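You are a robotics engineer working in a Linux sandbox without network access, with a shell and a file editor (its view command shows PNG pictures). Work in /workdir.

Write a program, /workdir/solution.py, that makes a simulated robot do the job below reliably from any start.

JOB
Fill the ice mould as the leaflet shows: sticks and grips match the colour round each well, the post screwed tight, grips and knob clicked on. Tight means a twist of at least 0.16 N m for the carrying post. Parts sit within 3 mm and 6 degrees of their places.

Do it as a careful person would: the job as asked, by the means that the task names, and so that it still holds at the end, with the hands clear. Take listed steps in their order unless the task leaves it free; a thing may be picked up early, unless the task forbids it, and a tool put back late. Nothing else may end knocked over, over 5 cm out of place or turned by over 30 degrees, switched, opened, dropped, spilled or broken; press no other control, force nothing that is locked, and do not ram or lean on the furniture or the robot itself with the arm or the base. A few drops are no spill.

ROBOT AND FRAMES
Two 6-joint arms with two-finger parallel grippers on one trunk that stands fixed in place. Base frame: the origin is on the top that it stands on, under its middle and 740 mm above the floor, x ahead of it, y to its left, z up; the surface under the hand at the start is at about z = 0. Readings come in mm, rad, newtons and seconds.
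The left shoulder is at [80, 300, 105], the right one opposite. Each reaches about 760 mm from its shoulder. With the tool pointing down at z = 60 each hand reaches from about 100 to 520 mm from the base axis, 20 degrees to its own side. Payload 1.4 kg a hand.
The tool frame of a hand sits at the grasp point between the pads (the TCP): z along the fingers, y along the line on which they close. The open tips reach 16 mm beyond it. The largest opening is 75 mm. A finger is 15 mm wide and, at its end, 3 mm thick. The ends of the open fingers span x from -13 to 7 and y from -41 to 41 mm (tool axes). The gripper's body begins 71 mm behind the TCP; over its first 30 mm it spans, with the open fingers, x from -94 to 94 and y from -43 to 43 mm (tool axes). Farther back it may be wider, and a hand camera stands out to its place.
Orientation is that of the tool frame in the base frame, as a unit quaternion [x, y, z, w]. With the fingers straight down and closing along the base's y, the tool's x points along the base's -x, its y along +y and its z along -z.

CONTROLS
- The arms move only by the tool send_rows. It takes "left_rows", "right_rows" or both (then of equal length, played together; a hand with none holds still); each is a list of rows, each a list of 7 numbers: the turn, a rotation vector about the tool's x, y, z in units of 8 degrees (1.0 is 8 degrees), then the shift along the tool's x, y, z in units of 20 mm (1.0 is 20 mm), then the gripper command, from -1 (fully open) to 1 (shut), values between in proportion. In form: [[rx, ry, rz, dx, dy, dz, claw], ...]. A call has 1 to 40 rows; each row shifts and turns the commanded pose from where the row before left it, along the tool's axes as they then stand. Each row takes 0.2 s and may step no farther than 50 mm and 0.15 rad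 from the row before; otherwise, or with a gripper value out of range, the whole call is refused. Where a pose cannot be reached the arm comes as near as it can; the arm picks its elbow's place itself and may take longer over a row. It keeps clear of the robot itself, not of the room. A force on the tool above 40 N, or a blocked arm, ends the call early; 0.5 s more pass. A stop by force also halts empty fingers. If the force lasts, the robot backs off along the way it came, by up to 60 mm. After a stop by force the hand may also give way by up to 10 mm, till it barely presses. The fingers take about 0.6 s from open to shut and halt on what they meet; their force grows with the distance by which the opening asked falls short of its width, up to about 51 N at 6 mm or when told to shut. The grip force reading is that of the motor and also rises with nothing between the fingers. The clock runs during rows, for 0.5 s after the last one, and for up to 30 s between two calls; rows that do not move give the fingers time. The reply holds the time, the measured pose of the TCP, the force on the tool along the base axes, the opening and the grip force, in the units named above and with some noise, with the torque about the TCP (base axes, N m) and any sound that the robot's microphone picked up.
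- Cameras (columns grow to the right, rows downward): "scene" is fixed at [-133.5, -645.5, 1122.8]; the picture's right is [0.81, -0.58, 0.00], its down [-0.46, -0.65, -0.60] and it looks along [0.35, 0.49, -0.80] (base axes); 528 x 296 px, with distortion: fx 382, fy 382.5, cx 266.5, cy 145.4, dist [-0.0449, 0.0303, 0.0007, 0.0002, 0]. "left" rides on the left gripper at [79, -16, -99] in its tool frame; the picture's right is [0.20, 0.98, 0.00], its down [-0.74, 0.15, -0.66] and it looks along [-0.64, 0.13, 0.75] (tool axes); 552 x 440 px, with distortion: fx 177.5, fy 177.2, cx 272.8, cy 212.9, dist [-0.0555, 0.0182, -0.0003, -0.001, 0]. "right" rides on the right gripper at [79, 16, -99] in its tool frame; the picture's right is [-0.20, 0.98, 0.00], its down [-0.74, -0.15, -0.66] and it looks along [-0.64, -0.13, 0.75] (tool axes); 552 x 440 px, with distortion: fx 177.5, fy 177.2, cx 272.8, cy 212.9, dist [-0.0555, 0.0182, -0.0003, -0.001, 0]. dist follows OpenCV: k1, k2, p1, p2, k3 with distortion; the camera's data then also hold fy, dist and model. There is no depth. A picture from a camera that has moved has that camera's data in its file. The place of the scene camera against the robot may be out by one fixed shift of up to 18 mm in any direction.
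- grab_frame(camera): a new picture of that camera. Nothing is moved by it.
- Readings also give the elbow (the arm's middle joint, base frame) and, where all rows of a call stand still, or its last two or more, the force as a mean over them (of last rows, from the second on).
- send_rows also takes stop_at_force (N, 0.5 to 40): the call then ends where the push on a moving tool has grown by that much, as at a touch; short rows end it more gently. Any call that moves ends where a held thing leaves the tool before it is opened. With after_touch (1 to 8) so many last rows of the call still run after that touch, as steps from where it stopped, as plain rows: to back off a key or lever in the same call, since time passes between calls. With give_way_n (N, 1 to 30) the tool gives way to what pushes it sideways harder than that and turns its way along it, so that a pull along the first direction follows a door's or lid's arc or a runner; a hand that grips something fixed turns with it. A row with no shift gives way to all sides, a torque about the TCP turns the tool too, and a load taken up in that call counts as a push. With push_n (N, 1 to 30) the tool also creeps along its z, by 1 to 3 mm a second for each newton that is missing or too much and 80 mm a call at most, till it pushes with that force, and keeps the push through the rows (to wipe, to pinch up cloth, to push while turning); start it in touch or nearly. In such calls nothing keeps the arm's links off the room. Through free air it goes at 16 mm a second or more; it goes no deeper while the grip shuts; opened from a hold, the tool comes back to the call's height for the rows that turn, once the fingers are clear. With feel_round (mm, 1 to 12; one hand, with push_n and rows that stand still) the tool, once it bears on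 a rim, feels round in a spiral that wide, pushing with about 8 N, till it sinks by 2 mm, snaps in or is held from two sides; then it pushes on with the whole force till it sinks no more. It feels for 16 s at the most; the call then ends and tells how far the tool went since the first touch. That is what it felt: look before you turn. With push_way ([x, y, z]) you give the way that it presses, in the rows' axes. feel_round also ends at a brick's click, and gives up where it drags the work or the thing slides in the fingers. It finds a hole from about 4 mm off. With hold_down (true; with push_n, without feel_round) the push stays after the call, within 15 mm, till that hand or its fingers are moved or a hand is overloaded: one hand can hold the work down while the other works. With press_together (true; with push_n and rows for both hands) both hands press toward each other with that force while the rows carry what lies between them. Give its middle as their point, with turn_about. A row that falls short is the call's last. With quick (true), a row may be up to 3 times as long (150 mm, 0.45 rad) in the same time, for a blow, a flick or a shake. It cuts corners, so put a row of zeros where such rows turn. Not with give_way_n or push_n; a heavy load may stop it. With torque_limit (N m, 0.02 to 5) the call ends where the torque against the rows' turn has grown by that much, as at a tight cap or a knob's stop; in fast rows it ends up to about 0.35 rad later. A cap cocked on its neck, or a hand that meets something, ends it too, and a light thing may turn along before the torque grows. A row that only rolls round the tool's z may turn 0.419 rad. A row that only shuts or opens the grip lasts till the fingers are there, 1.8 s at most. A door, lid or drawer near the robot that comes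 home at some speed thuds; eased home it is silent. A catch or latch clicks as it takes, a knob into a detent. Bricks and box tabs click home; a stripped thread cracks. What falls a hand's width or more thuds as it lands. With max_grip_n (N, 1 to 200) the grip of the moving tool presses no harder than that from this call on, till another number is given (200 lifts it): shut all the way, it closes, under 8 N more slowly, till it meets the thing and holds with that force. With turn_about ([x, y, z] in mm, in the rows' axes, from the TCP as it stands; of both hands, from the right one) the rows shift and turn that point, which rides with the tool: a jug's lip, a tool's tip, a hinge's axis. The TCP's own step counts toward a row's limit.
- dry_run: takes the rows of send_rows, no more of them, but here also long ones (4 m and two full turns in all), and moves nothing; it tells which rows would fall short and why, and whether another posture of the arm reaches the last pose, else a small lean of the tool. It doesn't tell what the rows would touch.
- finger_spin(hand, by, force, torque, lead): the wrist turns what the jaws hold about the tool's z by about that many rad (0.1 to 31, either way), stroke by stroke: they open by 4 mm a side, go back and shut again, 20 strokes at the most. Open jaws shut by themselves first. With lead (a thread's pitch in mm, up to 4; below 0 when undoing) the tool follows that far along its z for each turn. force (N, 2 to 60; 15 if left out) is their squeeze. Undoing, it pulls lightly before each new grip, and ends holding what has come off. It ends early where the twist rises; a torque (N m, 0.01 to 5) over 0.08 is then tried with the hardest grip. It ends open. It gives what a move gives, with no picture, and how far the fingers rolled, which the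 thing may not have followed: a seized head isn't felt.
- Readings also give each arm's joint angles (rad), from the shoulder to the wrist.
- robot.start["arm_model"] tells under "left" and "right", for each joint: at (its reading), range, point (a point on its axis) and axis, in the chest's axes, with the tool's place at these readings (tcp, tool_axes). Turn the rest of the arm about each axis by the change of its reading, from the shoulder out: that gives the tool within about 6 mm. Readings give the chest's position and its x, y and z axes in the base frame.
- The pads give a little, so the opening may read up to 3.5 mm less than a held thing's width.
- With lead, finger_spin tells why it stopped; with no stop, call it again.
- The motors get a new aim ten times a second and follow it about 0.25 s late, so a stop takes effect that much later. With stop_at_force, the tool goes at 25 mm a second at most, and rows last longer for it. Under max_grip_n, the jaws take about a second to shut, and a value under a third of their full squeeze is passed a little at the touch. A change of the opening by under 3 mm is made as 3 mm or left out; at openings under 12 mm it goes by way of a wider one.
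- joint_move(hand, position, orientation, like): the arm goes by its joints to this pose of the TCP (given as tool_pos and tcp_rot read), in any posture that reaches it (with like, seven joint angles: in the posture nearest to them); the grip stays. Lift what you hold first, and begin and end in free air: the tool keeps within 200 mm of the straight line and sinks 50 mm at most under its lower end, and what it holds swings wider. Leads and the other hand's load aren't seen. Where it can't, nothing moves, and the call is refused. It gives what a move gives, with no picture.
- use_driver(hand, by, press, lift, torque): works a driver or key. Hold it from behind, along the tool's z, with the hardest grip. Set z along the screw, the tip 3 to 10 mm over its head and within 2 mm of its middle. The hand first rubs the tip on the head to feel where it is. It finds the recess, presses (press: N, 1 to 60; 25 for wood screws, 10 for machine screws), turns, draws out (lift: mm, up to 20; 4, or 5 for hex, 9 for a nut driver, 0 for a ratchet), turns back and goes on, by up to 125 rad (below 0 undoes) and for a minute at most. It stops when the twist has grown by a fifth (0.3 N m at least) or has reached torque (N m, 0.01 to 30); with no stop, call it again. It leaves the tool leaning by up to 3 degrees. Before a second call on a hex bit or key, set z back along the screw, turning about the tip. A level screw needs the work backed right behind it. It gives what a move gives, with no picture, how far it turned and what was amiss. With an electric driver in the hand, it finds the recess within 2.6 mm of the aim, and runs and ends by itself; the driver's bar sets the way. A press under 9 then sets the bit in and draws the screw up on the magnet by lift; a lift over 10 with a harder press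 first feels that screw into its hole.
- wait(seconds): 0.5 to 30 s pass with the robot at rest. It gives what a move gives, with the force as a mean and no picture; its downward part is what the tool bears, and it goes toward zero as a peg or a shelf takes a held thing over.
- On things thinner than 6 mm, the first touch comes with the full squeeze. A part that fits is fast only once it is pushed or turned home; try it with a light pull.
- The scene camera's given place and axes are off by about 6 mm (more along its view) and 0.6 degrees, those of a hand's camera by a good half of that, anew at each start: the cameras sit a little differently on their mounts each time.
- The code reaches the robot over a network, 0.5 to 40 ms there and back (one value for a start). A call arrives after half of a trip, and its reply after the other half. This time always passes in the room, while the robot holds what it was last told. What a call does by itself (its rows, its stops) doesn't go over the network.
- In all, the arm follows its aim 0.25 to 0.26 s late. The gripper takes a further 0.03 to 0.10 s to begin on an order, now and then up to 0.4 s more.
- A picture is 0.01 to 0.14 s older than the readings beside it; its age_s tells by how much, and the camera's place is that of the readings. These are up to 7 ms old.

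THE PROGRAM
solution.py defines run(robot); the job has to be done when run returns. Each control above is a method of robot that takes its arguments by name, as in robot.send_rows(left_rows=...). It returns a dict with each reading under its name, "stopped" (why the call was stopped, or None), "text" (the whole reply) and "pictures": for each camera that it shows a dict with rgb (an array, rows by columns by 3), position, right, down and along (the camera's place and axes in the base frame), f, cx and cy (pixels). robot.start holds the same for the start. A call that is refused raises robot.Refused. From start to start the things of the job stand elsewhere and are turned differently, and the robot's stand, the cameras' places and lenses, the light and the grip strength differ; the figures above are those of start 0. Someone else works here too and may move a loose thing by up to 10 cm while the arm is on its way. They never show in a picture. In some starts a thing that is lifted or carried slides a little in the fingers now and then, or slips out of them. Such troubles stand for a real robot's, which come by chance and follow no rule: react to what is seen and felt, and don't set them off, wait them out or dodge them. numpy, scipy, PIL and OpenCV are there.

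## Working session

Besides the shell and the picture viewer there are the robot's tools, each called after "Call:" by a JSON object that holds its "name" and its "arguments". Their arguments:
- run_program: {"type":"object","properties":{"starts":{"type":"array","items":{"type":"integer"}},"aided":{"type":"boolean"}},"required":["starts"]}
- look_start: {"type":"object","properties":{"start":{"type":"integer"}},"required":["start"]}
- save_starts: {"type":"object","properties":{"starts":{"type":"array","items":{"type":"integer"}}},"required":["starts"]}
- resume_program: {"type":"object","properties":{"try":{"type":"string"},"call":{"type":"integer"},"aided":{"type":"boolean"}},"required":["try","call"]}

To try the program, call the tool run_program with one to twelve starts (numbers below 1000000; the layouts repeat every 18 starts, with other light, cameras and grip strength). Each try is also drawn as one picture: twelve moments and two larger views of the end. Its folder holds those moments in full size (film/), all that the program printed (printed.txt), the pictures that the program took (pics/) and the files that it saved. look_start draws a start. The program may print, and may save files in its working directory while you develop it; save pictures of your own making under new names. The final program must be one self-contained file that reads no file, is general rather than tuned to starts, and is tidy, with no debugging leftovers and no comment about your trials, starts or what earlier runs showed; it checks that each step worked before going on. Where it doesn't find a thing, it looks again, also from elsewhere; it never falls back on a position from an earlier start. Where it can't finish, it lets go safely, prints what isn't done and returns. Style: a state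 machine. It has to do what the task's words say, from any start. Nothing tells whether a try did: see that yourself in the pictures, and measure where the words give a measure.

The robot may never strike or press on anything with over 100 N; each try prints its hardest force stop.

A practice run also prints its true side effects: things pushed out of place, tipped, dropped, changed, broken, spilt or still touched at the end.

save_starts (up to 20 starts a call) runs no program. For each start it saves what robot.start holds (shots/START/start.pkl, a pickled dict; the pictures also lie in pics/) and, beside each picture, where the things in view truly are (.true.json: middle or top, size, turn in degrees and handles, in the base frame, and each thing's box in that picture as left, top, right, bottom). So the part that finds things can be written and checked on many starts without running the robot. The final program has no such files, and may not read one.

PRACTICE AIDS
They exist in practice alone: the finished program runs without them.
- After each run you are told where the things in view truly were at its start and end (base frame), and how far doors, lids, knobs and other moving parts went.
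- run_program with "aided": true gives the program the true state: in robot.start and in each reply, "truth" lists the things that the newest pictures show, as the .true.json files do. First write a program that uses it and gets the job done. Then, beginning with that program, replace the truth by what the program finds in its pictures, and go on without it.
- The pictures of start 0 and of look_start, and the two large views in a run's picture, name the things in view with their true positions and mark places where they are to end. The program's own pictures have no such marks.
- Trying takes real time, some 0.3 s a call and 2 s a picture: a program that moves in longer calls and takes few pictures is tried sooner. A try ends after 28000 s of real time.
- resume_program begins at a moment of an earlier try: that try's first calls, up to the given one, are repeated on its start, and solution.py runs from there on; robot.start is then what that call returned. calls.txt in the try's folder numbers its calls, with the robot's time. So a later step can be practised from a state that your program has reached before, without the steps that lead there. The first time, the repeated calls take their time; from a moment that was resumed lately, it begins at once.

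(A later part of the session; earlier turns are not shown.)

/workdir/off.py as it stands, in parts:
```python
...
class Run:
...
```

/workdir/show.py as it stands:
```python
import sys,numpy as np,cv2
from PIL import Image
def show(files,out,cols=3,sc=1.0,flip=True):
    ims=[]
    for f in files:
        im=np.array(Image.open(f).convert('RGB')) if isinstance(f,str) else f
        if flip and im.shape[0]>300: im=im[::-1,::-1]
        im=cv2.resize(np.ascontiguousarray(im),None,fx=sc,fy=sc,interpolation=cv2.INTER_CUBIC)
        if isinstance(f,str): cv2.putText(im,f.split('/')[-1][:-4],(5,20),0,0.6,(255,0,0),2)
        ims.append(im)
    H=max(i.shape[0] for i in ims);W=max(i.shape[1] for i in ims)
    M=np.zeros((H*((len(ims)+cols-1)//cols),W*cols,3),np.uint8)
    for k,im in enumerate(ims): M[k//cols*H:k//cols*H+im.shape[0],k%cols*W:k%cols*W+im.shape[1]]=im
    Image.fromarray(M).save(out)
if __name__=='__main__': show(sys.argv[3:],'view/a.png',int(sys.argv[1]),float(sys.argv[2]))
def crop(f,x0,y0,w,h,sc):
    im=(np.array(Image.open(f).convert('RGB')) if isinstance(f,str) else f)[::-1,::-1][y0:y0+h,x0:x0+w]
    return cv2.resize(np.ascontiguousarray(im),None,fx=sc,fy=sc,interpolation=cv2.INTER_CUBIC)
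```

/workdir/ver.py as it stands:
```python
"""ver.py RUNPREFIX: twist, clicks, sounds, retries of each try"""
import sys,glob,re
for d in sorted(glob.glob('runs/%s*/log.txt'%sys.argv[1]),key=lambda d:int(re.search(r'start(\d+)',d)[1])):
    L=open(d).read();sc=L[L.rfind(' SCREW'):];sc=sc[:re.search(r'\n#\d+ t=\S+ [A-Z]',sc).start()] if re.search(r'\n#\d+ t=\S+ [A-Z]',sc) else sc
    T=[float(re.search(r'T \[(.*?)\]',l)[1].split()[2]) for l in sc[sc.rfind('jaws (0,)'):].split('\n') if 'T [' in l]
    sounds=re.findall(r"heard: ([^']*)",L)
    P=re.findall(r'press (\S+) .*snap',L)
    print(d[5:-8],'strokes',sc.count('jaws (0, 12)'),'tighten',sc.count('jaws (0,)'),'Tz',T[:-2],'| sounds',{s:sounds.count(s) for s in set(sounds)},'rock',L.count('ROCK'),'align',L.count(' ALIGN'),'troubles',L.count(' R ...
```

```bash
cd /workdir && cat src/f_plan.py src/d_hand.py
```

```text
# ---------------------------------------------------------------- keeping clear

TRANSIT_MARGINS = ((22.0, 60), (17.0, 120), (12.0, 200), (8.0, 300))   # each with the number of waypoints to be tried


class Obstacles:
    """Upright cylinders (x, y, radius, top) on the table."""

    def __init__(self, cylinders):
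        self.cylinders = np.array(cylinders, float)

    def clearance(self, points):
        low, high = points.min(0), points.max(0)
        x, y, radius, top = self.cylinders.T
        reach = radius + 30
        x, y, radius, top = self.cylinders[(x > low[0] - reach) & (x < high[0] + reach) & (y > low[1] - reach)
                                           & (y < high[1] + reach) & (top > low[2] - 30)].T
        aside, above = np.sqrt((points[:, :1] - x) ** 2 + (points[:, 1:2] - y) ** 2) - radius, points[:, 2:] - top
        apart = np.where((aside > 0) & (above > 0), np.sqrt(aside ** 2 + above ** 2), np.maximum(aside, above))
        return min(apart.min(initial=30.0), low[2] - TRAY_TOP)


def wall(point, heading, top):
    """A cylinder so wide that it fills all that lies beyond a point."""
    return [*(point[:2] + 1e5 * level(heading)[:2]), 1e5, top]


def route(arm, goal, obstacles, random):
    """Corners of a short joint path to the goal along which the hand and its load keep clear."""
    shape, ends = arm.shape(), np.array([arm.at(), goal])
    end_poses = [arm.pose(q) for q in ends]
    end_room = [obstacles.clearance(pose(shape)) for pose in end_poses]
    scale = np.array([400.0, 400, 350, 220, 200, 130])
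    raised = [arm.joints(pose.shifted(lift * UP)) for pose in end_poses for lift in (20, 45, 75, 110)]
    raised += [arm.joints(end_poses[0].toward(end_poses[1], share).shifted(lift * UP))
               for share in (0.25, 0.5, 0.75) for lift in (0, 45, 100)]

    def free(q):
        pose = arm.pose(q)
        near_ends = [room - 1.5 + margin / 160 * max(norm(pose.p - end.p) - 25, 0) for room, end in zip(end_room, end_poses)]
        return obstacles.clearance(pose(shape)) >= min(margin, *near_ends)

    def open_between(a, b):
        count = int(norm((b - a) * scale) / 9) + 1
        return all(free(a + (b - a) * ((k * 0.618 + 0.5) % 1)) for k in range(count + count // 2))

    for margin, count in TRANSIT_MARGINS:
        if open_between(*ends):
            return [goal]
        nodes = [*ends, *(q for q in raised if joint_room(q) > 0.05 and free(q))]
        for _ in range(30 * count):
            if len(nodes) == count:
                break
            q = ends[0] + np.clip(random.uniform(-0.3, 1.3), 0, 1) * (ends[1] - ends[0])
            q = nodes[random.integers(len(nodes))] if random.random() < 0.3 else q
            q = q + random.normal(size=6) * random.uniform(10, 50 + count / 5) / scale
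            if joint_room(q) > 0.07 and free(q):
                nodes.append(q)
        nodes, checked = np.array(nodes), set()
        cost = norm((nodes[:, None] - nodes) * scale) ** (1.0 + count / 600) + 40   # in a maze, short hops do better
        for _ in range(3 * count):
            length, before = dijkstra(cost, indices=0, return_predecessors=True)
            if length[1] >= 1e9:
                break
            path = [1]
            while path[-1]:
                path.append(before[path[-1]])
            for a, b in zip(path, path[1:]):
                if (a, b) not in checked and not open_between(nodes[a], nodes[b]):
                    cost[a, b] = cost[b, a] = 1e9
                    break
                checked.add((a, b))
            else:
                return list(nodes[path[-2::-1]])
    raise Trouble("no clear way for the %s arm" % arm.side)


# ---------------------------------------------------------------- choosing poses

BEST_STANCE = 19.0


def upright(load, foot, heading):
    """The tool pose that stands its load upright on a point."""
    across = unit(np.array([0.0, 1.0, 0.0]) - load.axis[1] * load.axis)
    R = rot_z(heading) @ np.array([np.cross(across, load.axis), across, load.axis])
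    return Pose(foot - R @ load.foot, R)


def toppled(load, part):
    """The tool pose that has its load where a lying part is, with the hand on the upper side."""
    heading = np.arctan2(part.axis[1], part.axis[0])
    pose = upright(load, part.foot, heading + np.pi * (load.axis[0] > 0))
    return pose.turned(np.arccos(part.axis[2]) * level(heading + np.pi / 2), part.foot)


def held(part, lean, share=1.0):
    """The part in the frame of a tool that has taken it with this lean, at a share of the usual height."""
    axis = attitude(0.0, lean).T @ UP
    return Part(part.kind, part.colour, PAD - share * HANDLING[part.kind].grasp * axis, axis)


def stance_merit(arm, pose, opening, rise, obstacles, pressing=False, to_beat=-np.inf):
    """How good a pose is for the hand to come down to; minus infinity if it won't do or doesn't beat a merit."""
    q = arm.joints(pose)
    if joint_room(q) < 0.035:
        return -np.inf
    lead = arm.lead(q, -30.0) if pressing else np.zeros(6)
    room = min(joint_room(q), joint_room(q + lead), joint_room(arm.joints(pose.shifted(rise * UP))))
    merit = 24 * min(room, 0.25) + 150 * min(room - 0.09, 0) - 10 * norm(lead[3:]) - 5 * arm.doubt(pose)
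    if room < 0.035 or merit + 13 <= to_beat:
        return -np.inf
    clearance = obstacles.clearance(pose(hand_points(arm.side, opening)))
    sight = obstacles.clearance(pose(np.linspace(PAD, arm.mount.p, 16)[4:]))
    merit += min(clearance, 13) + 2 * min(clearance - 6, 0) + 0.25 * np.clip(sight - 5, -12, 0)
    return merit if clearance > 1.5 and merit > to_beat and arm.allows(pose) else -np.inf


def best_stance(arm, load, foot, rise, obstacles, pressing=False):
    """The merit of the best heading at which the hand can stand a load on a point from above, and that heading."""
    best = (-np.inf, None)
    for turn in sorted(np.arange(-2.3, 2.31, 0.115), key=abs):
        heading, cost = arm.bearing(foot) + turn, 1.2 * abs(turn)
        if best[0] >= BEST_STANCE - cost:
            break
        pose = upright(load, foot, heading)
        merit = stance_merit(arm, pose, HANDLING[load.kind].opening, rise, obstacles, pressing, best[0] + cost)
        if merit - cost > best[0]:
            best = (merit - cost, heading)
    return best


def widest_sweep(arm, post, obstacles):
    """How the arm can turn the post farthest in one stroke: the angle, the post in the tool's frame, the headings."""
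    hand, best = hand_points(arm.side, HANDLING["post"].opening), (0.0, None, None)
    for lean in np.arange(0.1, 0.9, 0.07):
        load, run = held(post, lean), []
        for heading in arm.bearing(post.foot) + np.arange(2.4, -2.5, -0.1):
            pose = upright(load, post.foot, heading)
            fits = joint_room(arm.joints(pose)) > 0.08 and obstacles.clearance(pose(hand)) > 12
            run = run + [heading] if fits else []
            if len(run) > 5 and run[0] - run[-1] > best[0] + 0.05:
                if joint_room(arm.joints(upright(load, post.foot + (HOVER + 5) * UP, np.mean(run)))) > 0.07:
                    best = (run[0] - run[-1], load, run)
    return best


def viewpoint(arm, foci, spread, earlier, obstacles, random):
    """Joint positions from which the camera shows most of the table round some points, apart from the earlier views."""
    x, y = np.meshgrid(np.arange(110, 540, 30.0), np.arange(-600, 560, 30.0))
    cells, foci = np.stack([x, y, np.full_like(x, TRAY_TOP)], -1).reshape(-1, 3), np.array(foci)
    wanted = np.exp(-(norm((cells[:, None] - foci)[..., :2]).min(1) / spread) ** 2 / 2)
    for view in earlier:
        wanted *= 1 - 0.8 * shown_well(view, cells, view.pose)
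    shape, best = arm.shape(), (0.0, None)
    for _ in range(400):
        place = random.uniform([130, foci[:, 1].min() - 1.5 * spread, 110], [440, foci[:, 1].max() + 1.5 * spread, 250])
        pose = Pose(place, attitude(arm.bearing(place) + random.uniform(-1.0, 1.0), random.uniform(0.0, 0.5)))
        q, camera = arm.joints(pose), pose @ arm.mount
        if joint_room(q) < 0.12:
            continue
        gain = wanted @ shown_well(arm.view, cells, camera) / (1 + 0.08 * norm(q - arm.at()))
        gain *= np.prod([1 - np.exp(-(norm(camera.p - view.pose.p) / 60) ** 2) for view in earlier])
        if gain > best[0] and obstacles.clearance(pose(shape)) > 26:
            best = (gain, q)
    if best[1] is None:
        raise Trouble("the %s arm has no place to look from" % arm.side)
    return best[1]


def shown_well(view, cells, camera):
    """From 0 to 1, how well a camera at this pose shows things that stand on the cells."""
    toward = camera.p - cells
    aside = 14 * unit(np.cross(UP, toward))
    inside = [view.sees(view.pixels(cells + height * UP + s * aside, camera)) for height in (10, 55, 105) for s in (1, -1)]
    return np.mean(inside, 0) ** 3 * (toward[:, 2] > 0.66 * norm(toward)) * np.minimum(240 / norm(toward), 1)


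def calibration_poses(arm, block, done, count, obstacles, random):
    """Joint positions, as unlike each other and the done ones as can be, from which the rings are in view."""
    shape, found = arm.shape(), []
    rings = np.vstack([block.well(np.arange(6)) + aside for aside in 22 * level(np.arange(4) * np.pi / 2)])
    for _ in range(6000):
        pose = Pose(block.centre + random.uniform([-130, -130, 50], [70, 130, 170]),
                    attitude(arm.bearing(block.centre) + random.uniform(-1.1, 1.1), random.uniform(0, 0.65)))
        camera = pose @ arm.mount
        toward = camera.p - block.centre
        if norm(toward) > 260 or toward[2] < 0.6 * norm(toward) or joint_room(arm.joints(pose)) < 0.1:
            continue
        if arm.view.sees(arm.view.pixels(rings, camera)).mean() > 0.9 and obstacles.clearance(pose(shape)) > 26:
            found.append(arm.joints(pose))
        if len(found) == 200:
            break
    if len(found) < count:
        raise Trouble("the %s arm can't get the block in view" % arm.side)
    found, chosen = np.array(found), [arm.at(), *done]
    for _ in range(count):
        chosen.append(found[norm((found[:, None] - np.array(chosen)) * [1, 2, 2, 1.5, 1.5, 0.7]).min(1).argmax()])
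    chosen, tour = chosen[-count:], [arm.at()]
    while chosen:
        tour.append(chosen.pop(int(np.argmin([norm(q - tour[-1]) for q in chosen]))))
    return tour[1:]



# ---------------------------------------------------------------- the hand's own shape (tool frame)

FULL_GAP = 75.0
PAD = np.array([-1.0, 0.0, 10.0])


def finger_corners(gap, sign):
    """Corners of a finger and of the slide that carries it."""
    finger = [[7, 0, 16], [7, 2.5, 16], [-6, 0, 16], [7, 0, -58], [7, 24, -50], [-72, 0, -58], [-72, 4, -58], [-50, 0, -35]]
    slide = [[x, y, z] for x in (8, -80) for y in (-40, 26) for z in (-57, -72)]
    return [(np.array(corners, float) + [0, gap / 2, 0]) * [1, sign, 1] for corners in (finger, slide)]


def hand_mask(view, mount):
    """Zero where the hand covers the picture."""
    free = np.ones(view.rgb.shape[:2], np.uint8)
    body = np.array([[x, y, z] for x in (10, -90) for y in (-46, 46) for z in (-70, -170)], float)
    for corners in [*finger_corners(view.gap, 1), *finger_corners(view.gap, -1), body]:
        cv2.fillConvexPoly(free, cv2.convexHull(np.round(view.pixels(corners, mount)).astype(np.int32)), 0)
    return cv2.erode(free, np.ones((5, 5)), borderValue=0).astype(np.float32)


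def fit_fingers(views, mount):
    """The camera's place on the hand (shift, turn) from the fingers' outlines, and its information matrix."""
    lines = [((6.8, 18.8, -40), (6.8, 7.8, -13.8), 1, 14), ((6.8, 6.5, -9.1), (6.8, 2.8, 11.5), 1, 10),
             ((-49.5, 1.9, -35), (-13.6, -0.5, 4.4), -1, 18), ((6, 1.4, 16), (6, 1.6, 16), 0, 1)]
    points, tangents, outward = [], [], []
    for sign in (1, -1):
        for start, end, side, count in lines:
            line = (np.linspace(start, end, count) + [0, FULL_GAP / 2, 0]) * [1, sign, 1]
            points += list(line)
            tangents += [unit(np.subtract(end, start) * [1, sign, 1])] * count
            outward += [[0, side * sign, side == 0]] * count
    points, tangents, outward = np.array(points), np.array(tangents), np.array(outward, float)
    grey = np.mean([view.rgb.mean(2) for view in views], 0)
    view, total, prior = views[0], np.zeros(6), np.diag(1 / np.array([4, 4, 4, 0.004, 0.004, 0.004]))
    for reach in (12, 9, 6, 4, 3, 2):
        at, normals = view.across(points, tangents, outward, remount(mount, total))
        offsets, steps = view.profiles(grey, at, normals, reach)
        errors, height = peaks(offsets, -steps)
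        slopes = np.stack([((view.pixels(points, remount(mount, total + 1e-4 * e)) - at) * normals).sum(1) / 1e-4
                           for e in np.eye(6)], 1)
        step, information = robust_step(slopes, errors, (height > 15) / 0.6 ** 2, prior, -total, reach / 3)
        total += step
    return total, information


def remount(mount, error):
    return Pose(mount.p + error[:3], rot(error[3:]) @ mount.R)


@lru_cache
def hand_points(side, gap):
    """Points all over the hand's surface, camera included."""
    points = []
    for sign in (1, -1):
        for z in np.linspace(16, -58, 11):
            thick, back = np.interp(z, [-58, -50, -12, 16], [24, 23, 7, 2.5]), max(-6 - 0.88 * (16 - z), -75)
            points += [[7 + u * (back - 7), sign * (gap / 2 + thick * (1 - u) + 2.5 * u), z]
                       for u in np.linspace(0, 1, int((7 - back) / 10) + 2)]
            points += [[x, sign * gap / 2, z] for x in (7, back)]
        points += [[x, sign * y, -58] for x in np.linspace(-80, 7, 8) for y in (0, gap / 4, gap / 2, gap / 2 + 24)]
    points += [[x, y, z] for x in np.linspace(-90, 10, 9) for y in np.linspace(-43, 43, 7) for z in (-71, -86, -101)
               if z == -71 or x in (-90, 10) or abs(y) == 43]
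    points += [[-44 + 33 * np.cos(a), 33 * np.sin(a), z] for z in range(-115, -200, -20) for a in np.arange(12) * np.pi / 6]
    points += [[x, -SIDE[side] * 0.19 * x + y, -112] for x in np.linspace(15, 80, 6) for y in (-9, 9)]
    around = unit(np.array([d for d in np.ndindex(3, 3, 3) if d != (1, 1, 1)]) - 1.0)
    return np.vstack([points, [93, -SIDE[side] * 18, -110] + 19 * around])
```

```bash
cd /workdir && grep -B14 -A14 "^RELEASE:" runs/046_start146/log.txt | cut -c1-230; echo ------; grep -n -B9 -A4 "^ALIGN:\|^CENTRE:" runs/046_start166/log.txt | cut -c1-170; echo; for s in 163 166 146 159; do python3 - <<E
from off import *
from collections import Counter
R=Run('046_start$s');print($s,Counter(c[0] for c in R.calls.values()))
E
done
```

```text
      #723 sight dblock [-1.11  0.23  0.24] tilt [1. 1.] offset [ 0.74  1.8  62.8 ] true-seen [  28.79 -315.94  -89.06] tilt 0
      #725 sight dblock [ 0.06  0.3  -0.05] tilt [2. 1.] offset [-0.24  0.37 49.59] true-seen [  29.67 -315.11  -75.63] tilt 0
#725 t=813 LOWER 
      #726 follow* err [-0.08 -0.06  0.89] rot 12 F [2.9 1.5 3.8] T [-0.13  0.06  0.05] gap 16.1
      #727 sight dblock [-0.6   0.95 -0.12] tilt [4. 1.] offset [ 0.95  0.92 26.85] true-seen [  29.72 -314.93  -52.96] tilt 0
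      #728 follow* err [-0.1   0.13  0.92] rot 5 F [ 1.5 -1.9  5.1] T [-0.08  0.22 -0.01] gap 16.1
#728 t=817 CLICK 
   #729 send_rows: None ["right hand out of reach, approached as far as the arm can: row 3 (row 3: the arm would meet the robot's body; short by 13.0 mm and 0.052 rad)"]
      #730 press 0 [ 0.04 -2.05 -2.75] F [ 0.7 -1.7 11.5] T [ 0.01 -0.1   0.04] 
      #731 follow* err [ -8.98 -11.93 -25.3 ] rot 120 F [-1.9 -1.1 -2.1] T [ 0.19 -0.13  0.06] gap 16.1
      #732 follow* err [ -9.93 -13.31  -2.  ] rot 59 F [-2.   0.2 19.2] T [-0.13  0.   -0.03] gap 16.1
#732 t=822 RELEASE 
      #733 jaws (32,) gap 32.1 moved [-3.37 -3.27 -7.12] F [-0.4 -2.1 12.1] T [ 0.   -0.1   0.04]
   #734 send_rows: None ["right hand out of reach, approached as far as the arm can: row 1 (row 1: the arm would meet the robot's body; short by 25.0 mm and 0.105 rad)"]
RELEASE: the right arm was held up: out of reach
#734 t=824 RECOVER 
      #735 follow* err [ -7.91 -11.79 -22.13] rot 98 F [-5.1 -1.6 -4.4] T [ 0.05 -0.14 -0.04] gap 32.1
      #736 jaws (40,) gap 40.3 moved [ 0.39 -0.7  -0.38] F [-4.3 -1.6 -3.4] T [ 0.02 -0.18 -0.07]
#736 t=826 CHECK 
      #737 sight dblock [-0.26 -1.45 -1.04] tilt [7. 5.] 
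      fit[check] orange grip shown 0.86 agreed 0.57 moved [-0.1  -2.07  2.51]
      TRUE green grip [  30.06 -314.67  -45.23] z 4.0 tilt 0
#742 t=826 PICK right green grip at [ 221.68 -430.54    3.63] -> Site(kind='grip', well=5) merit 18 lean 22
      fit[pick] green grip shown 1.00 agreed 0.90 moved [ 0.72 -1.51  0.44]
      fit[pick] green grip shown 0.83 agreed 0.91 moved [0.42 0.21 0.31]
      #748 jaws (0,) gap 16.1 moved [-0.13 -0.54  0.03] F [-0.3  1.2  4.4] T [ 0.13  0.09 -0.06]
      #749 follow* err [ 0.69 -0.49  0.56] rot 2 F [ 1.5 -0.3 -4.5] T [-0.1  -0.12  0.  ] gap 16.1
      load moved along 0.8 across -0.1 y -0.9 pivot 0.0
      load [15.4  -0.8  50.48] [-0.37 -0.   -0.93]
------
332-#363 t=515 CENTRE 
333-      fit[centre] green stick shown 1.00 agreed 0.87 moved [ 0.73 -1.89 -0.  ]
334-      #366 sight dblock [-0.87 -0.5   0.26] tilt [ 1. -3.] 
335-      #367 follow err [-0.33 -0.54  4.88] rot 12 F [  5.5 -11.5   4.1] T [ 0.19  0.   -0.06] gap 36.0
336-      #370 jaws (0,) gap 20.8 moved [1.03 3.49 2.73] F [  5.6 -11.9   3.8] T [ 0.18 -0.06  0.01]
337-      #371 follow* err [-0.54  1.38 -2.99] rot 6 F [-6.7 12.9 -7. ] T [-0.16 -0.07  0.03] gap 20.8
338-      load moved along 4.2 across -0.1 y -5.2 pivot 0.0
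339-#372 t=525 ALIGN 
340-      #373 sight dblock [0.53 0.32 0.45] tilt [ 1. -5.] offset [-1.45 -0.86 46.11] true-seen [ 2.05  2.33 -3.23] tilt 5
341:ALIGN: a pose is out of the left arm's reach
342-#373 t=525 RECOVER 
343-      #374 follow* err [-0.04 -0.87 -2.19] rot 4 F [-5.3  9.6 -4.8] T [-0.12 -0.07  0.  ] gap 20.8
344-#375 t=527 CARRY 
345-#377 t=530 ALIGN 
--
358-      #390 sight dblock [-0.54 -0.03  0.42] tilt [ 0. -3.] 
359-      fit[check] green stick shown 1.00 agreed 0.75 moved [1.98 1.81 0.73]
360-      TRUE cucumber stick [ 3.22  1.61 -1.2 ] z 14.0 tilt 0
361-#390 t=542 CENTRE 
362-      fit[centre] green stick shown 1.00 agreed 0.75 moved [3.   1.48 0.  ]
363-      #393 sight dblock [-0.56 -0.07  0.04] tilt [ 2. -4.] 
364-      #395 follow err [0.09 0.76 4.14] rot 10 F [  5.4 -13.5   2.9] T [ 0.23 -0.01  0.01] gap 36.0
365-      #396 follow err [0.51 0.17 4.98] rot 9 F [  4.2 -10.3   2.6] T [ 0.2  -0.06 -0.01] gap 36.0
366-      #397 follow err [ 0.43 -0.73  4.69] rot 10 F [  3.4 -12.5   3. ] T [ 0.23 -0.02 -0.03] gap 36.0
367:CENTRE: the fingers don't get round the green stick
368-#398 t=553 RECOVER 
369-      #399 follow* err [-0.28 -1.5  -0.28] rot 7 F [-7.8 13.8 -5.6] T [-0.16 -0.05 -0.01] gap 36.0
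370-      #400 jaws (40,) gap 40.0 moved [ 0.8  -1.1   1.74] F [-4.5 10.8 -3.9] T [-0.1  -0.07  0.01]
371-#400 t=556 CHECK 
--
415-      #438 follow* err [ 0.2  -1.07  0.17] rot 6 F [-7.6  7.8 -3.2] T [-0.07 -0.11  0.  ] gap 36.0
416-#438 t=599 CHECK 
417-      #439 sight dblock [-0.35 -0.16 -0.77] tilt [3. 1.] 
418-      fit[check] purple stick shown 1.00 agreed 0.78 moved [-0.46 -0.03  1.99]
419-      TRUE beetroot stick [ 1.79 -0.9  -0.05] z 14.0 tilt 0
420-#439 t=599 CENTRE 
421-      fit[centre] purple stick shown 1.00 agreed 0.80 moved [ 1.36 -1.84  0.  ]
422-      #442 sight dblock [-0.68 -0.05 -1.05] tilt [3. 0.] 
423-      #446 jaws (0,) gap 31.2 moved [-0.53 -0.1  -0.11] F [-9.5  9.1 -0.3] T [-0.14 -0.01  0.06]
424:CENTRE: the fingers missed the purple stick
425-#446 t=608 RECOVER 
426-      #447 jaws (39.2,) gap 39.2 moved [ 0.07 -0.07  0.09] F [-6.   6.8 -2.6] T [-0.13  0.03  0.  ]
427-      #448 follow* err [ 1.05 -1.75 -0.37] rot 5 F [-9.   8.3 -5.3] T [-0.1  -0.08 -0.02] gap 39.2
428-      #449 jaws (40,) gap 39.2 moved [-1.17  1.34 -0.45] F [-9.8  9.4 -6.3] T [-0.08 -0.08 -0.03]

163 Counter({'dry_run': 424, 'send_rows': 329, 'grab_frame': 202, 'joint_move': 76})
166 Counter({'send_rows': 387, 'grab_frame': 226, 'joint_move': 84, 'dry_run': 28})
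146 Counter({'send_rows': 381, 'grab_frame': 229, 'dry_run': 129, 'joint_move': 83})
159 Counter({'send_rows': 380, 'grab_frame': 230, 'joint_move': 80, 'dry_run': 51})
```

```bash
cd /workdir && export OMP_NUM_THREADS=1; cat q_reset.py | head -40; python3 q_reset.py 046 2>&1 | tail -8; python3 q_net.py 046 2>&1 | tail -6; python3 ver.py 046 | tail -14
```

```text
"""q_reset.py RUNPREFIX..: where a stick ends after a first placing / a re-set, against where the hand had it"""
from off import *
import os,collections
K=collections.defaultdict(list)
for d in sorted(sum((glob.glob('runs/%s*'%p) for p in sys.argv[1:]),[])):
    R=Run(os.path.basename(d));L=open(d+'/log.txt').read();last=None
    F=[(m.start(),np.array(m[1].split(),float)) for m in re.finditer(r'fit\[centre\].*?moved \[(.*?)\]',L)]
    for a,b in zip(R.states,R.states[1:]):
        if a['state']!='RELEASE': continue
        j=whole._loads(a['job']);arm=j.arm
        if not arm.load or arm.load.kind!='stick': continue
        pos=L.find('#%d t='%a['n']);s=[f for p,f in F if p>pos]
        if not s: continue
        H=rot_z(-j.heading);o=H@j.frame.R@j.load_offset();pad=H@(arm.pose()(PAD)-j.frame(in_block(j.move.site,0)))
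        T0,T1=R.calls[a['n']][2]['truth'],R.calls[a['n']+1][2]['truth'];bl=[t for t in T0 if 'block' in t['name']][0];B=j.table.block
        tb=Block(*bl['centre'][:2],B.turn+wrap(np.radians(bl['yaw']+120)-B.turn,np.pi/3));w=tb.well(j.move.site.well)[:2]
        g=lambda T:min([t for t in T if 'stick' in t['name']],key=lambda t:norm(np.array(t['centre'][:2])-w))
        xy=lambda t:H[:2,:2]@(np.array(t['centre'][:2])-w)
        K[min(j.resets,1)].append([*o,*(H@s[0])[:2],*pad[:2],*xy(g(T0)),g(T0)['tilt'],g(T0)['foot_top_z'][0]-30,*xy(g(T1)),held_at(arm.load)])
for k,v in K.items():
    x=np.array(v);x=x[norm(x[:,7:9])<7];print('resets',k,len(x))
    for l,c in(('foot seen in hand',x[:,:3]),('pad',x[:,5:7]),('true middle in hand',x[:,7:9]),('tilt, z',x[:,9:11]),('true after',x[:,11:13]),('seen after',x[:,3:5]),('true after-before',x[:,11:13]-x[:,7:9]),('seen after - foot',x[:,3:5]-x[:,:2]),('held at',x[:,13:14])): print('  %-22s'%l,c.mean(0),c.std(0))
    print('  >1.5:',(norm(x[:,3:5])>1.5).mean())
  true middle in hand    [0.07 0.09] [1.47 0.86]
  tilt, z                [ 0.53 -5.62] [0.87 1.41]
  true after             [0.21 0.12] [1.34 1.03]
  seen after             [ 0.37 -0.15] [1.21 0.83]
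  true after-before      [0.14 0.03] [0.86 0.68]
  seen after - foot      [ 0.3  -0.12] [0.96 0.87]
  held at                [56.2] [1.3]
  >1.5: 0.2
before, base                       n 66 mean [ 0.17 -0.37] sd [0.8  0.76] p50/90/100 [1.08 1.72 2.35]
before, stick heading              n 66 mean [ 0.38 -0.1 ] sd [0.82 0.73] p50/90/100 [1.08 1.72 2.35]
change, grip heading, no rock      n 48 mean [ 0.25 -0.12] sd [0.56 0.5 ] p50/90/100 [1.   1.41 1.41]
change, grip heading, 1 rock       n 18 mean [ 0.11 -0.21] sd [0.69 0.49] p50/90/100 [1.   1.12 1.41]
end, base                          n 66 mean [ 0.42 -0.31] sd [0.85 0.85] p50/90/100 [1.14 2.06 2.58]
run means sd [0.35 0.26] within [0.74 0.69]
046_start146 strokes 7 tighten 1 Tz [0.14, 0.38] | sounds {'snap': 6} rock 5 align 25 troubles 3 checks 25
046_start153 strokes 10 tighten 1 Tz [0.07, 0.41] | sounds {'snap': 7} rock 3 align 23 troubles 1 checks 23
046_start159 strokes 8 tighten 1 Tz [0.15, 0.33, 0.39] | sounds {'snap': 7} rock 1 align 26 troubles 0 checks 27
046_start160 strokes 10 tighten 1 Tz [0.26, 0.31, 0.34, 0.37] | sounds {'snap': 7} rock 4 align 23 troubles 1 checks 21
046_start161 strokes 13 tighten 1 Tz [0.12, 0.46] | sounds {'snap': 7} rock 8 align 26 troubles 0 checks 26
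046_start162 strokes 9 tighten 1 Tz [0.15, 0.32, 0.34] | sounds {'snap': 7} rock 3 align 22 troubles 0 checks 22
046_start163 strokes 7 tighten 1 Tz [0.19, 0.33, 0.07] | sounds {'snap': 7} rock 4 align 22 troubles 0 checks 22
046_start164 strokes 0 tighten 0 Tz [] | sounds {} rock 0 align 0 troubles 13 checks 0
046_start165 strokes 13 tighten 1 Tz [0.24, 0.37, 0.08] | sounds {'snap': 7} rock 2 align 24 troubles 1 checks 24
046_start166 strokes 9 tighten 1 Tz [0.25, 0.31, 0.44] | sounds {'snap': 7} rock 3 align 26 troubles 3 checks 27
046_start167 strokes 10 tighten 1 Tz [0.08, 0.32, 0.39] | sounds {'snap': 7} rock 6 align 24 troubles 0 checks 24
046_start168 strokes 12 tighten 1 Tz [0.25, 0.36] | sounds {'snap': 7} rock 3 align 23 troubles 0 checks 23
```

```bash
cd /workdir && export OMP_NUM_THREADS=1; grep -n "^#70\|^#71\|^#72" runs/046_start146/log.txt | cut -c1-170; cat > q_146.py <<'E'
from off import *
R=Run('046_start146')
for n in range(716,738):
    name,kw,r=R.calls[n]
    if 'right_tool_pos' not in r or name=='dry_run': print(n,name,r['text'][:150] if name=='dry_run' else '');continue
    t=[x for x in (r.get('truth') or []) if 'orange' in str(x.get('name',''))]
    rows=kw.get('right_rows')
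    print(n,name,len(rows) if rows else '','pos',np.round(r['right_tool_pos'],1),'q',np.round(r['right_joint angles'],2),'gap',r['right_finger_gap'],'F',r['right_contact_force'],r.get('heard'),[(x['centre'],x['tilt']) for x in t])
print(R.calls[729][2]['text'])
last=R.calls[max(R.calls)][2]
for t in last['truth']: print(t['name'],t['centre'],t['tilt'])
E
python3 q_146.py | cut -c1-330; tail -5 runs/046_start146/printed.txt
```

```text
66:#72 t=106 RECOVER 
653:#700 t=786 LOWER 
657:#703 t=789 CLICK 
661:#705 t=792 RELEASE 
664:#707 t=794 CHECK 
668:#711 t=794 PICK right orange grip at [ 159.23 -503.51    4.44] -> Site(kind='grip', well=3) merit 17 lean 30
675:#719 t=805 CARRY 
676:#722 t=812 ALIGN 
679:#725 t=813 LOWER 
683:#728 t=817 CLICK 
716 grab_frame 
717 send_rows 1 pos [ 165.7 -496.3   52.1] q [-1.06 -0.45  0.    2.49  0.62  1.64  0.17] gap 16.1 F [0.6, 0.8, 4.1] None []
718 send_rows 5 pos [ 167.1 -496.5   92.5] q [-1.05 -0.47  0.    2.34  0.8   1.64  0.17] gap 16.1 F [-1.0, -1.0, -4.7] None []
719 grab_frame 
720 dry_run every row is in reach
721 joint_move  pos [ 166.8 -496.4   92.3] q [-1.05 -0.47  0.    2.34  0.8   1.64  0.17] gap 16.1 F [-0.7, 0.7, 0.0] None []
722 send_rows 25 pos [ 196.6 -122.5  140.6] q [ 0.87 -0.48  0.    2.15  0.97  1.49 -0.06] gap 16.1 F [-0.3, -0.8, 3.9] None []
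723 grab_frame 
724 send_rows 4 pos [ 195.7 -123.8  127.5] q [ 0.88 -0.49  0.    2.22  0.92  1.51 -0.05] gap 16.1 F [3.9, 1.9, 3.8] None []
725 grab_frame 
726 send_rows 7 pos [ 196.7 -124.1  104.7] q [ 0.87 -0.5   0.    2.31  0.83  1.51 -0.03] gap 16.1 F [2.9, 1.5, 3.8] None []
727 grab_frame 
728 send_rows 2 pos [ 195.2 -122.8  101. ] q [ 0.88 -0.49  0.    2.32  0.82  1.52 -0.04] gap 16.1 F [1.5, -1.9, 5.1] None []
729 send_rows 5 pos [ 195.9 -125.2   98.5] q [ 0.88 -0.49  0.    2.33  0.82  1.52 -0.04] gap 16.1 F [1.8, 0.7, 14.2] None []
730 send_rows 3 pos [ 195.4 -124.8   98.3] q [ 0.88 -0.48  0.    2.33  0.82  1.52 -0.04] gap 16.1 F [0.7, -1.7, 11.5] None []
731 send_rows 4 pos [ 186.3 -137.2  110.5] q [ 0.88 -0.43  0.    2.22  0.99  1.52 -0.04] gap 16.1 F [-1.9, -1.1, -2.1] None []
732 send_rows 6 pos [ 185.6 -138.5   97. ] q [ 0.88 -0.5   0.    2.32  0.9   1.52 -0.04] gap 16.1 F [-2.0, 0.2, 19.2] None []
733 send_rows 1 pos [ 182.  -141.6   90. ] q [ 0.88 -0.5   0.    2.34  0.89  1.52 -0.04] gap 32.1 F [-0.4, -2.1, 12.1] None []
734 send_rows 5 pos [ 182.  -141.6   89.9] q [ 0.88 -0.5   0.    2.34  0.89  1.52 -0.04] gap 32.1 F [-0.7, -1.2, 12.1] None []
735 send_rows 5 pos [ 173.9 -153.6  113.8] q [ 0.87 -0.45  0.    2.21  1.08  1.52 -0.04] gap 32.1 F [-5.1, -1.6, -4.4] None []
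736 send_rows 1 pos [ 174.3 -154.2  113.4] q [ 0.87 -0.45  0.    2.21  1.09  1.52 -0.04] gap 40.3 F [-4.3, -1.6, -3.4] None []
737 grab_frame 
time: 817.7
left_tool_pos: [219.0, 466.7, 213.4]
left_tcp_rot: [-0.412, 0.9, 0.05, 0.137]
left_contact_force: [-0.1, -0.3, 0.4]
left_torque: [0.11, -0.03, 0.07]
left_finger_gap: 35.9
left_finger_force: 0.0
left_joint angles: [-0.827, -0.197, 0.0, 1.634, 1.412, 1.557, 0.035]
left_elbow: [38.9, 276.9, 364.0]
right_tool_pos: [195.9, -125.2, 98.5]
right_tcp_rot: [-0.439, 0.866, 0.119, 0.209]
right_contact_force: [1.8, 0.7, 14.2]
right_torque: [0.05, -0.02, 0.06]
right_finger_gap: 16.1
right_finger_force: 53.4
right_joint angles: [0.883, -0.487, 0.0, 2.325, 0.822, 1.522, -0.044]
right_elbow: [-6.0, -379.9, 337.8]
right hand out of reach, approached as far as the arm can: row 3 (row 3: the arm would meet the robot's body; short by 13.0 mm and 0.052 rad)
right joints allow a turn about the tool's z of: [2.269, 0.0]
chest position: [0.0, -0.1, 105.0]
chest axes: [[1.0, 0.0, 0.0001], [0.0, 1.0, 0.0], [-0.0001, 0.0, 1.0]]
freezer block [255.0, -143.0, 22.0] 0
mould tube [202.0, -179.0, 35.0] 0
cucumber stick [251.0, -80.0, 44.0] 0
mould tube [308.0, -107.0, 35.0] 0
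carrot stick [313.0, -171.0, 44.0] 0
mould tube [260.0, -207.0, 35.0] 0
beetroot stick [308.0, -106.0, 44.0] 0
mould tube [313.0, -170.0, 35.0] 0
cucumber stick [259.0, -208.0, 44.0] 0
mould tube [198.0, -115.0, 35.0] 0
carrot stick [197.0, -116.0, 45.0] 7
mould tube [251.0, -79.0, 35.0] 0
beetroot stick [202.0, -180.0, 44.0] 0
carrying post [255.0, -143.0, 85.0] 0
carrying knob [255.0, -143.0, 144.0] 0
green grip [260.0, -207.0, 76.0] 0
PICK: the right arm was held up: stopped in row 5 (right hand): the held thing left the tool; the commanded pose is now the measured one
PICK: the right arm was held up: stopped in row 5 (right hand): the held thing left the tool; the commanded pose is now the measured one
RELEASE: the right arm was held up: out of reach
The mould is filled.
real 1980 s, cpu 55 s, 822 calls, sim 913 s
```

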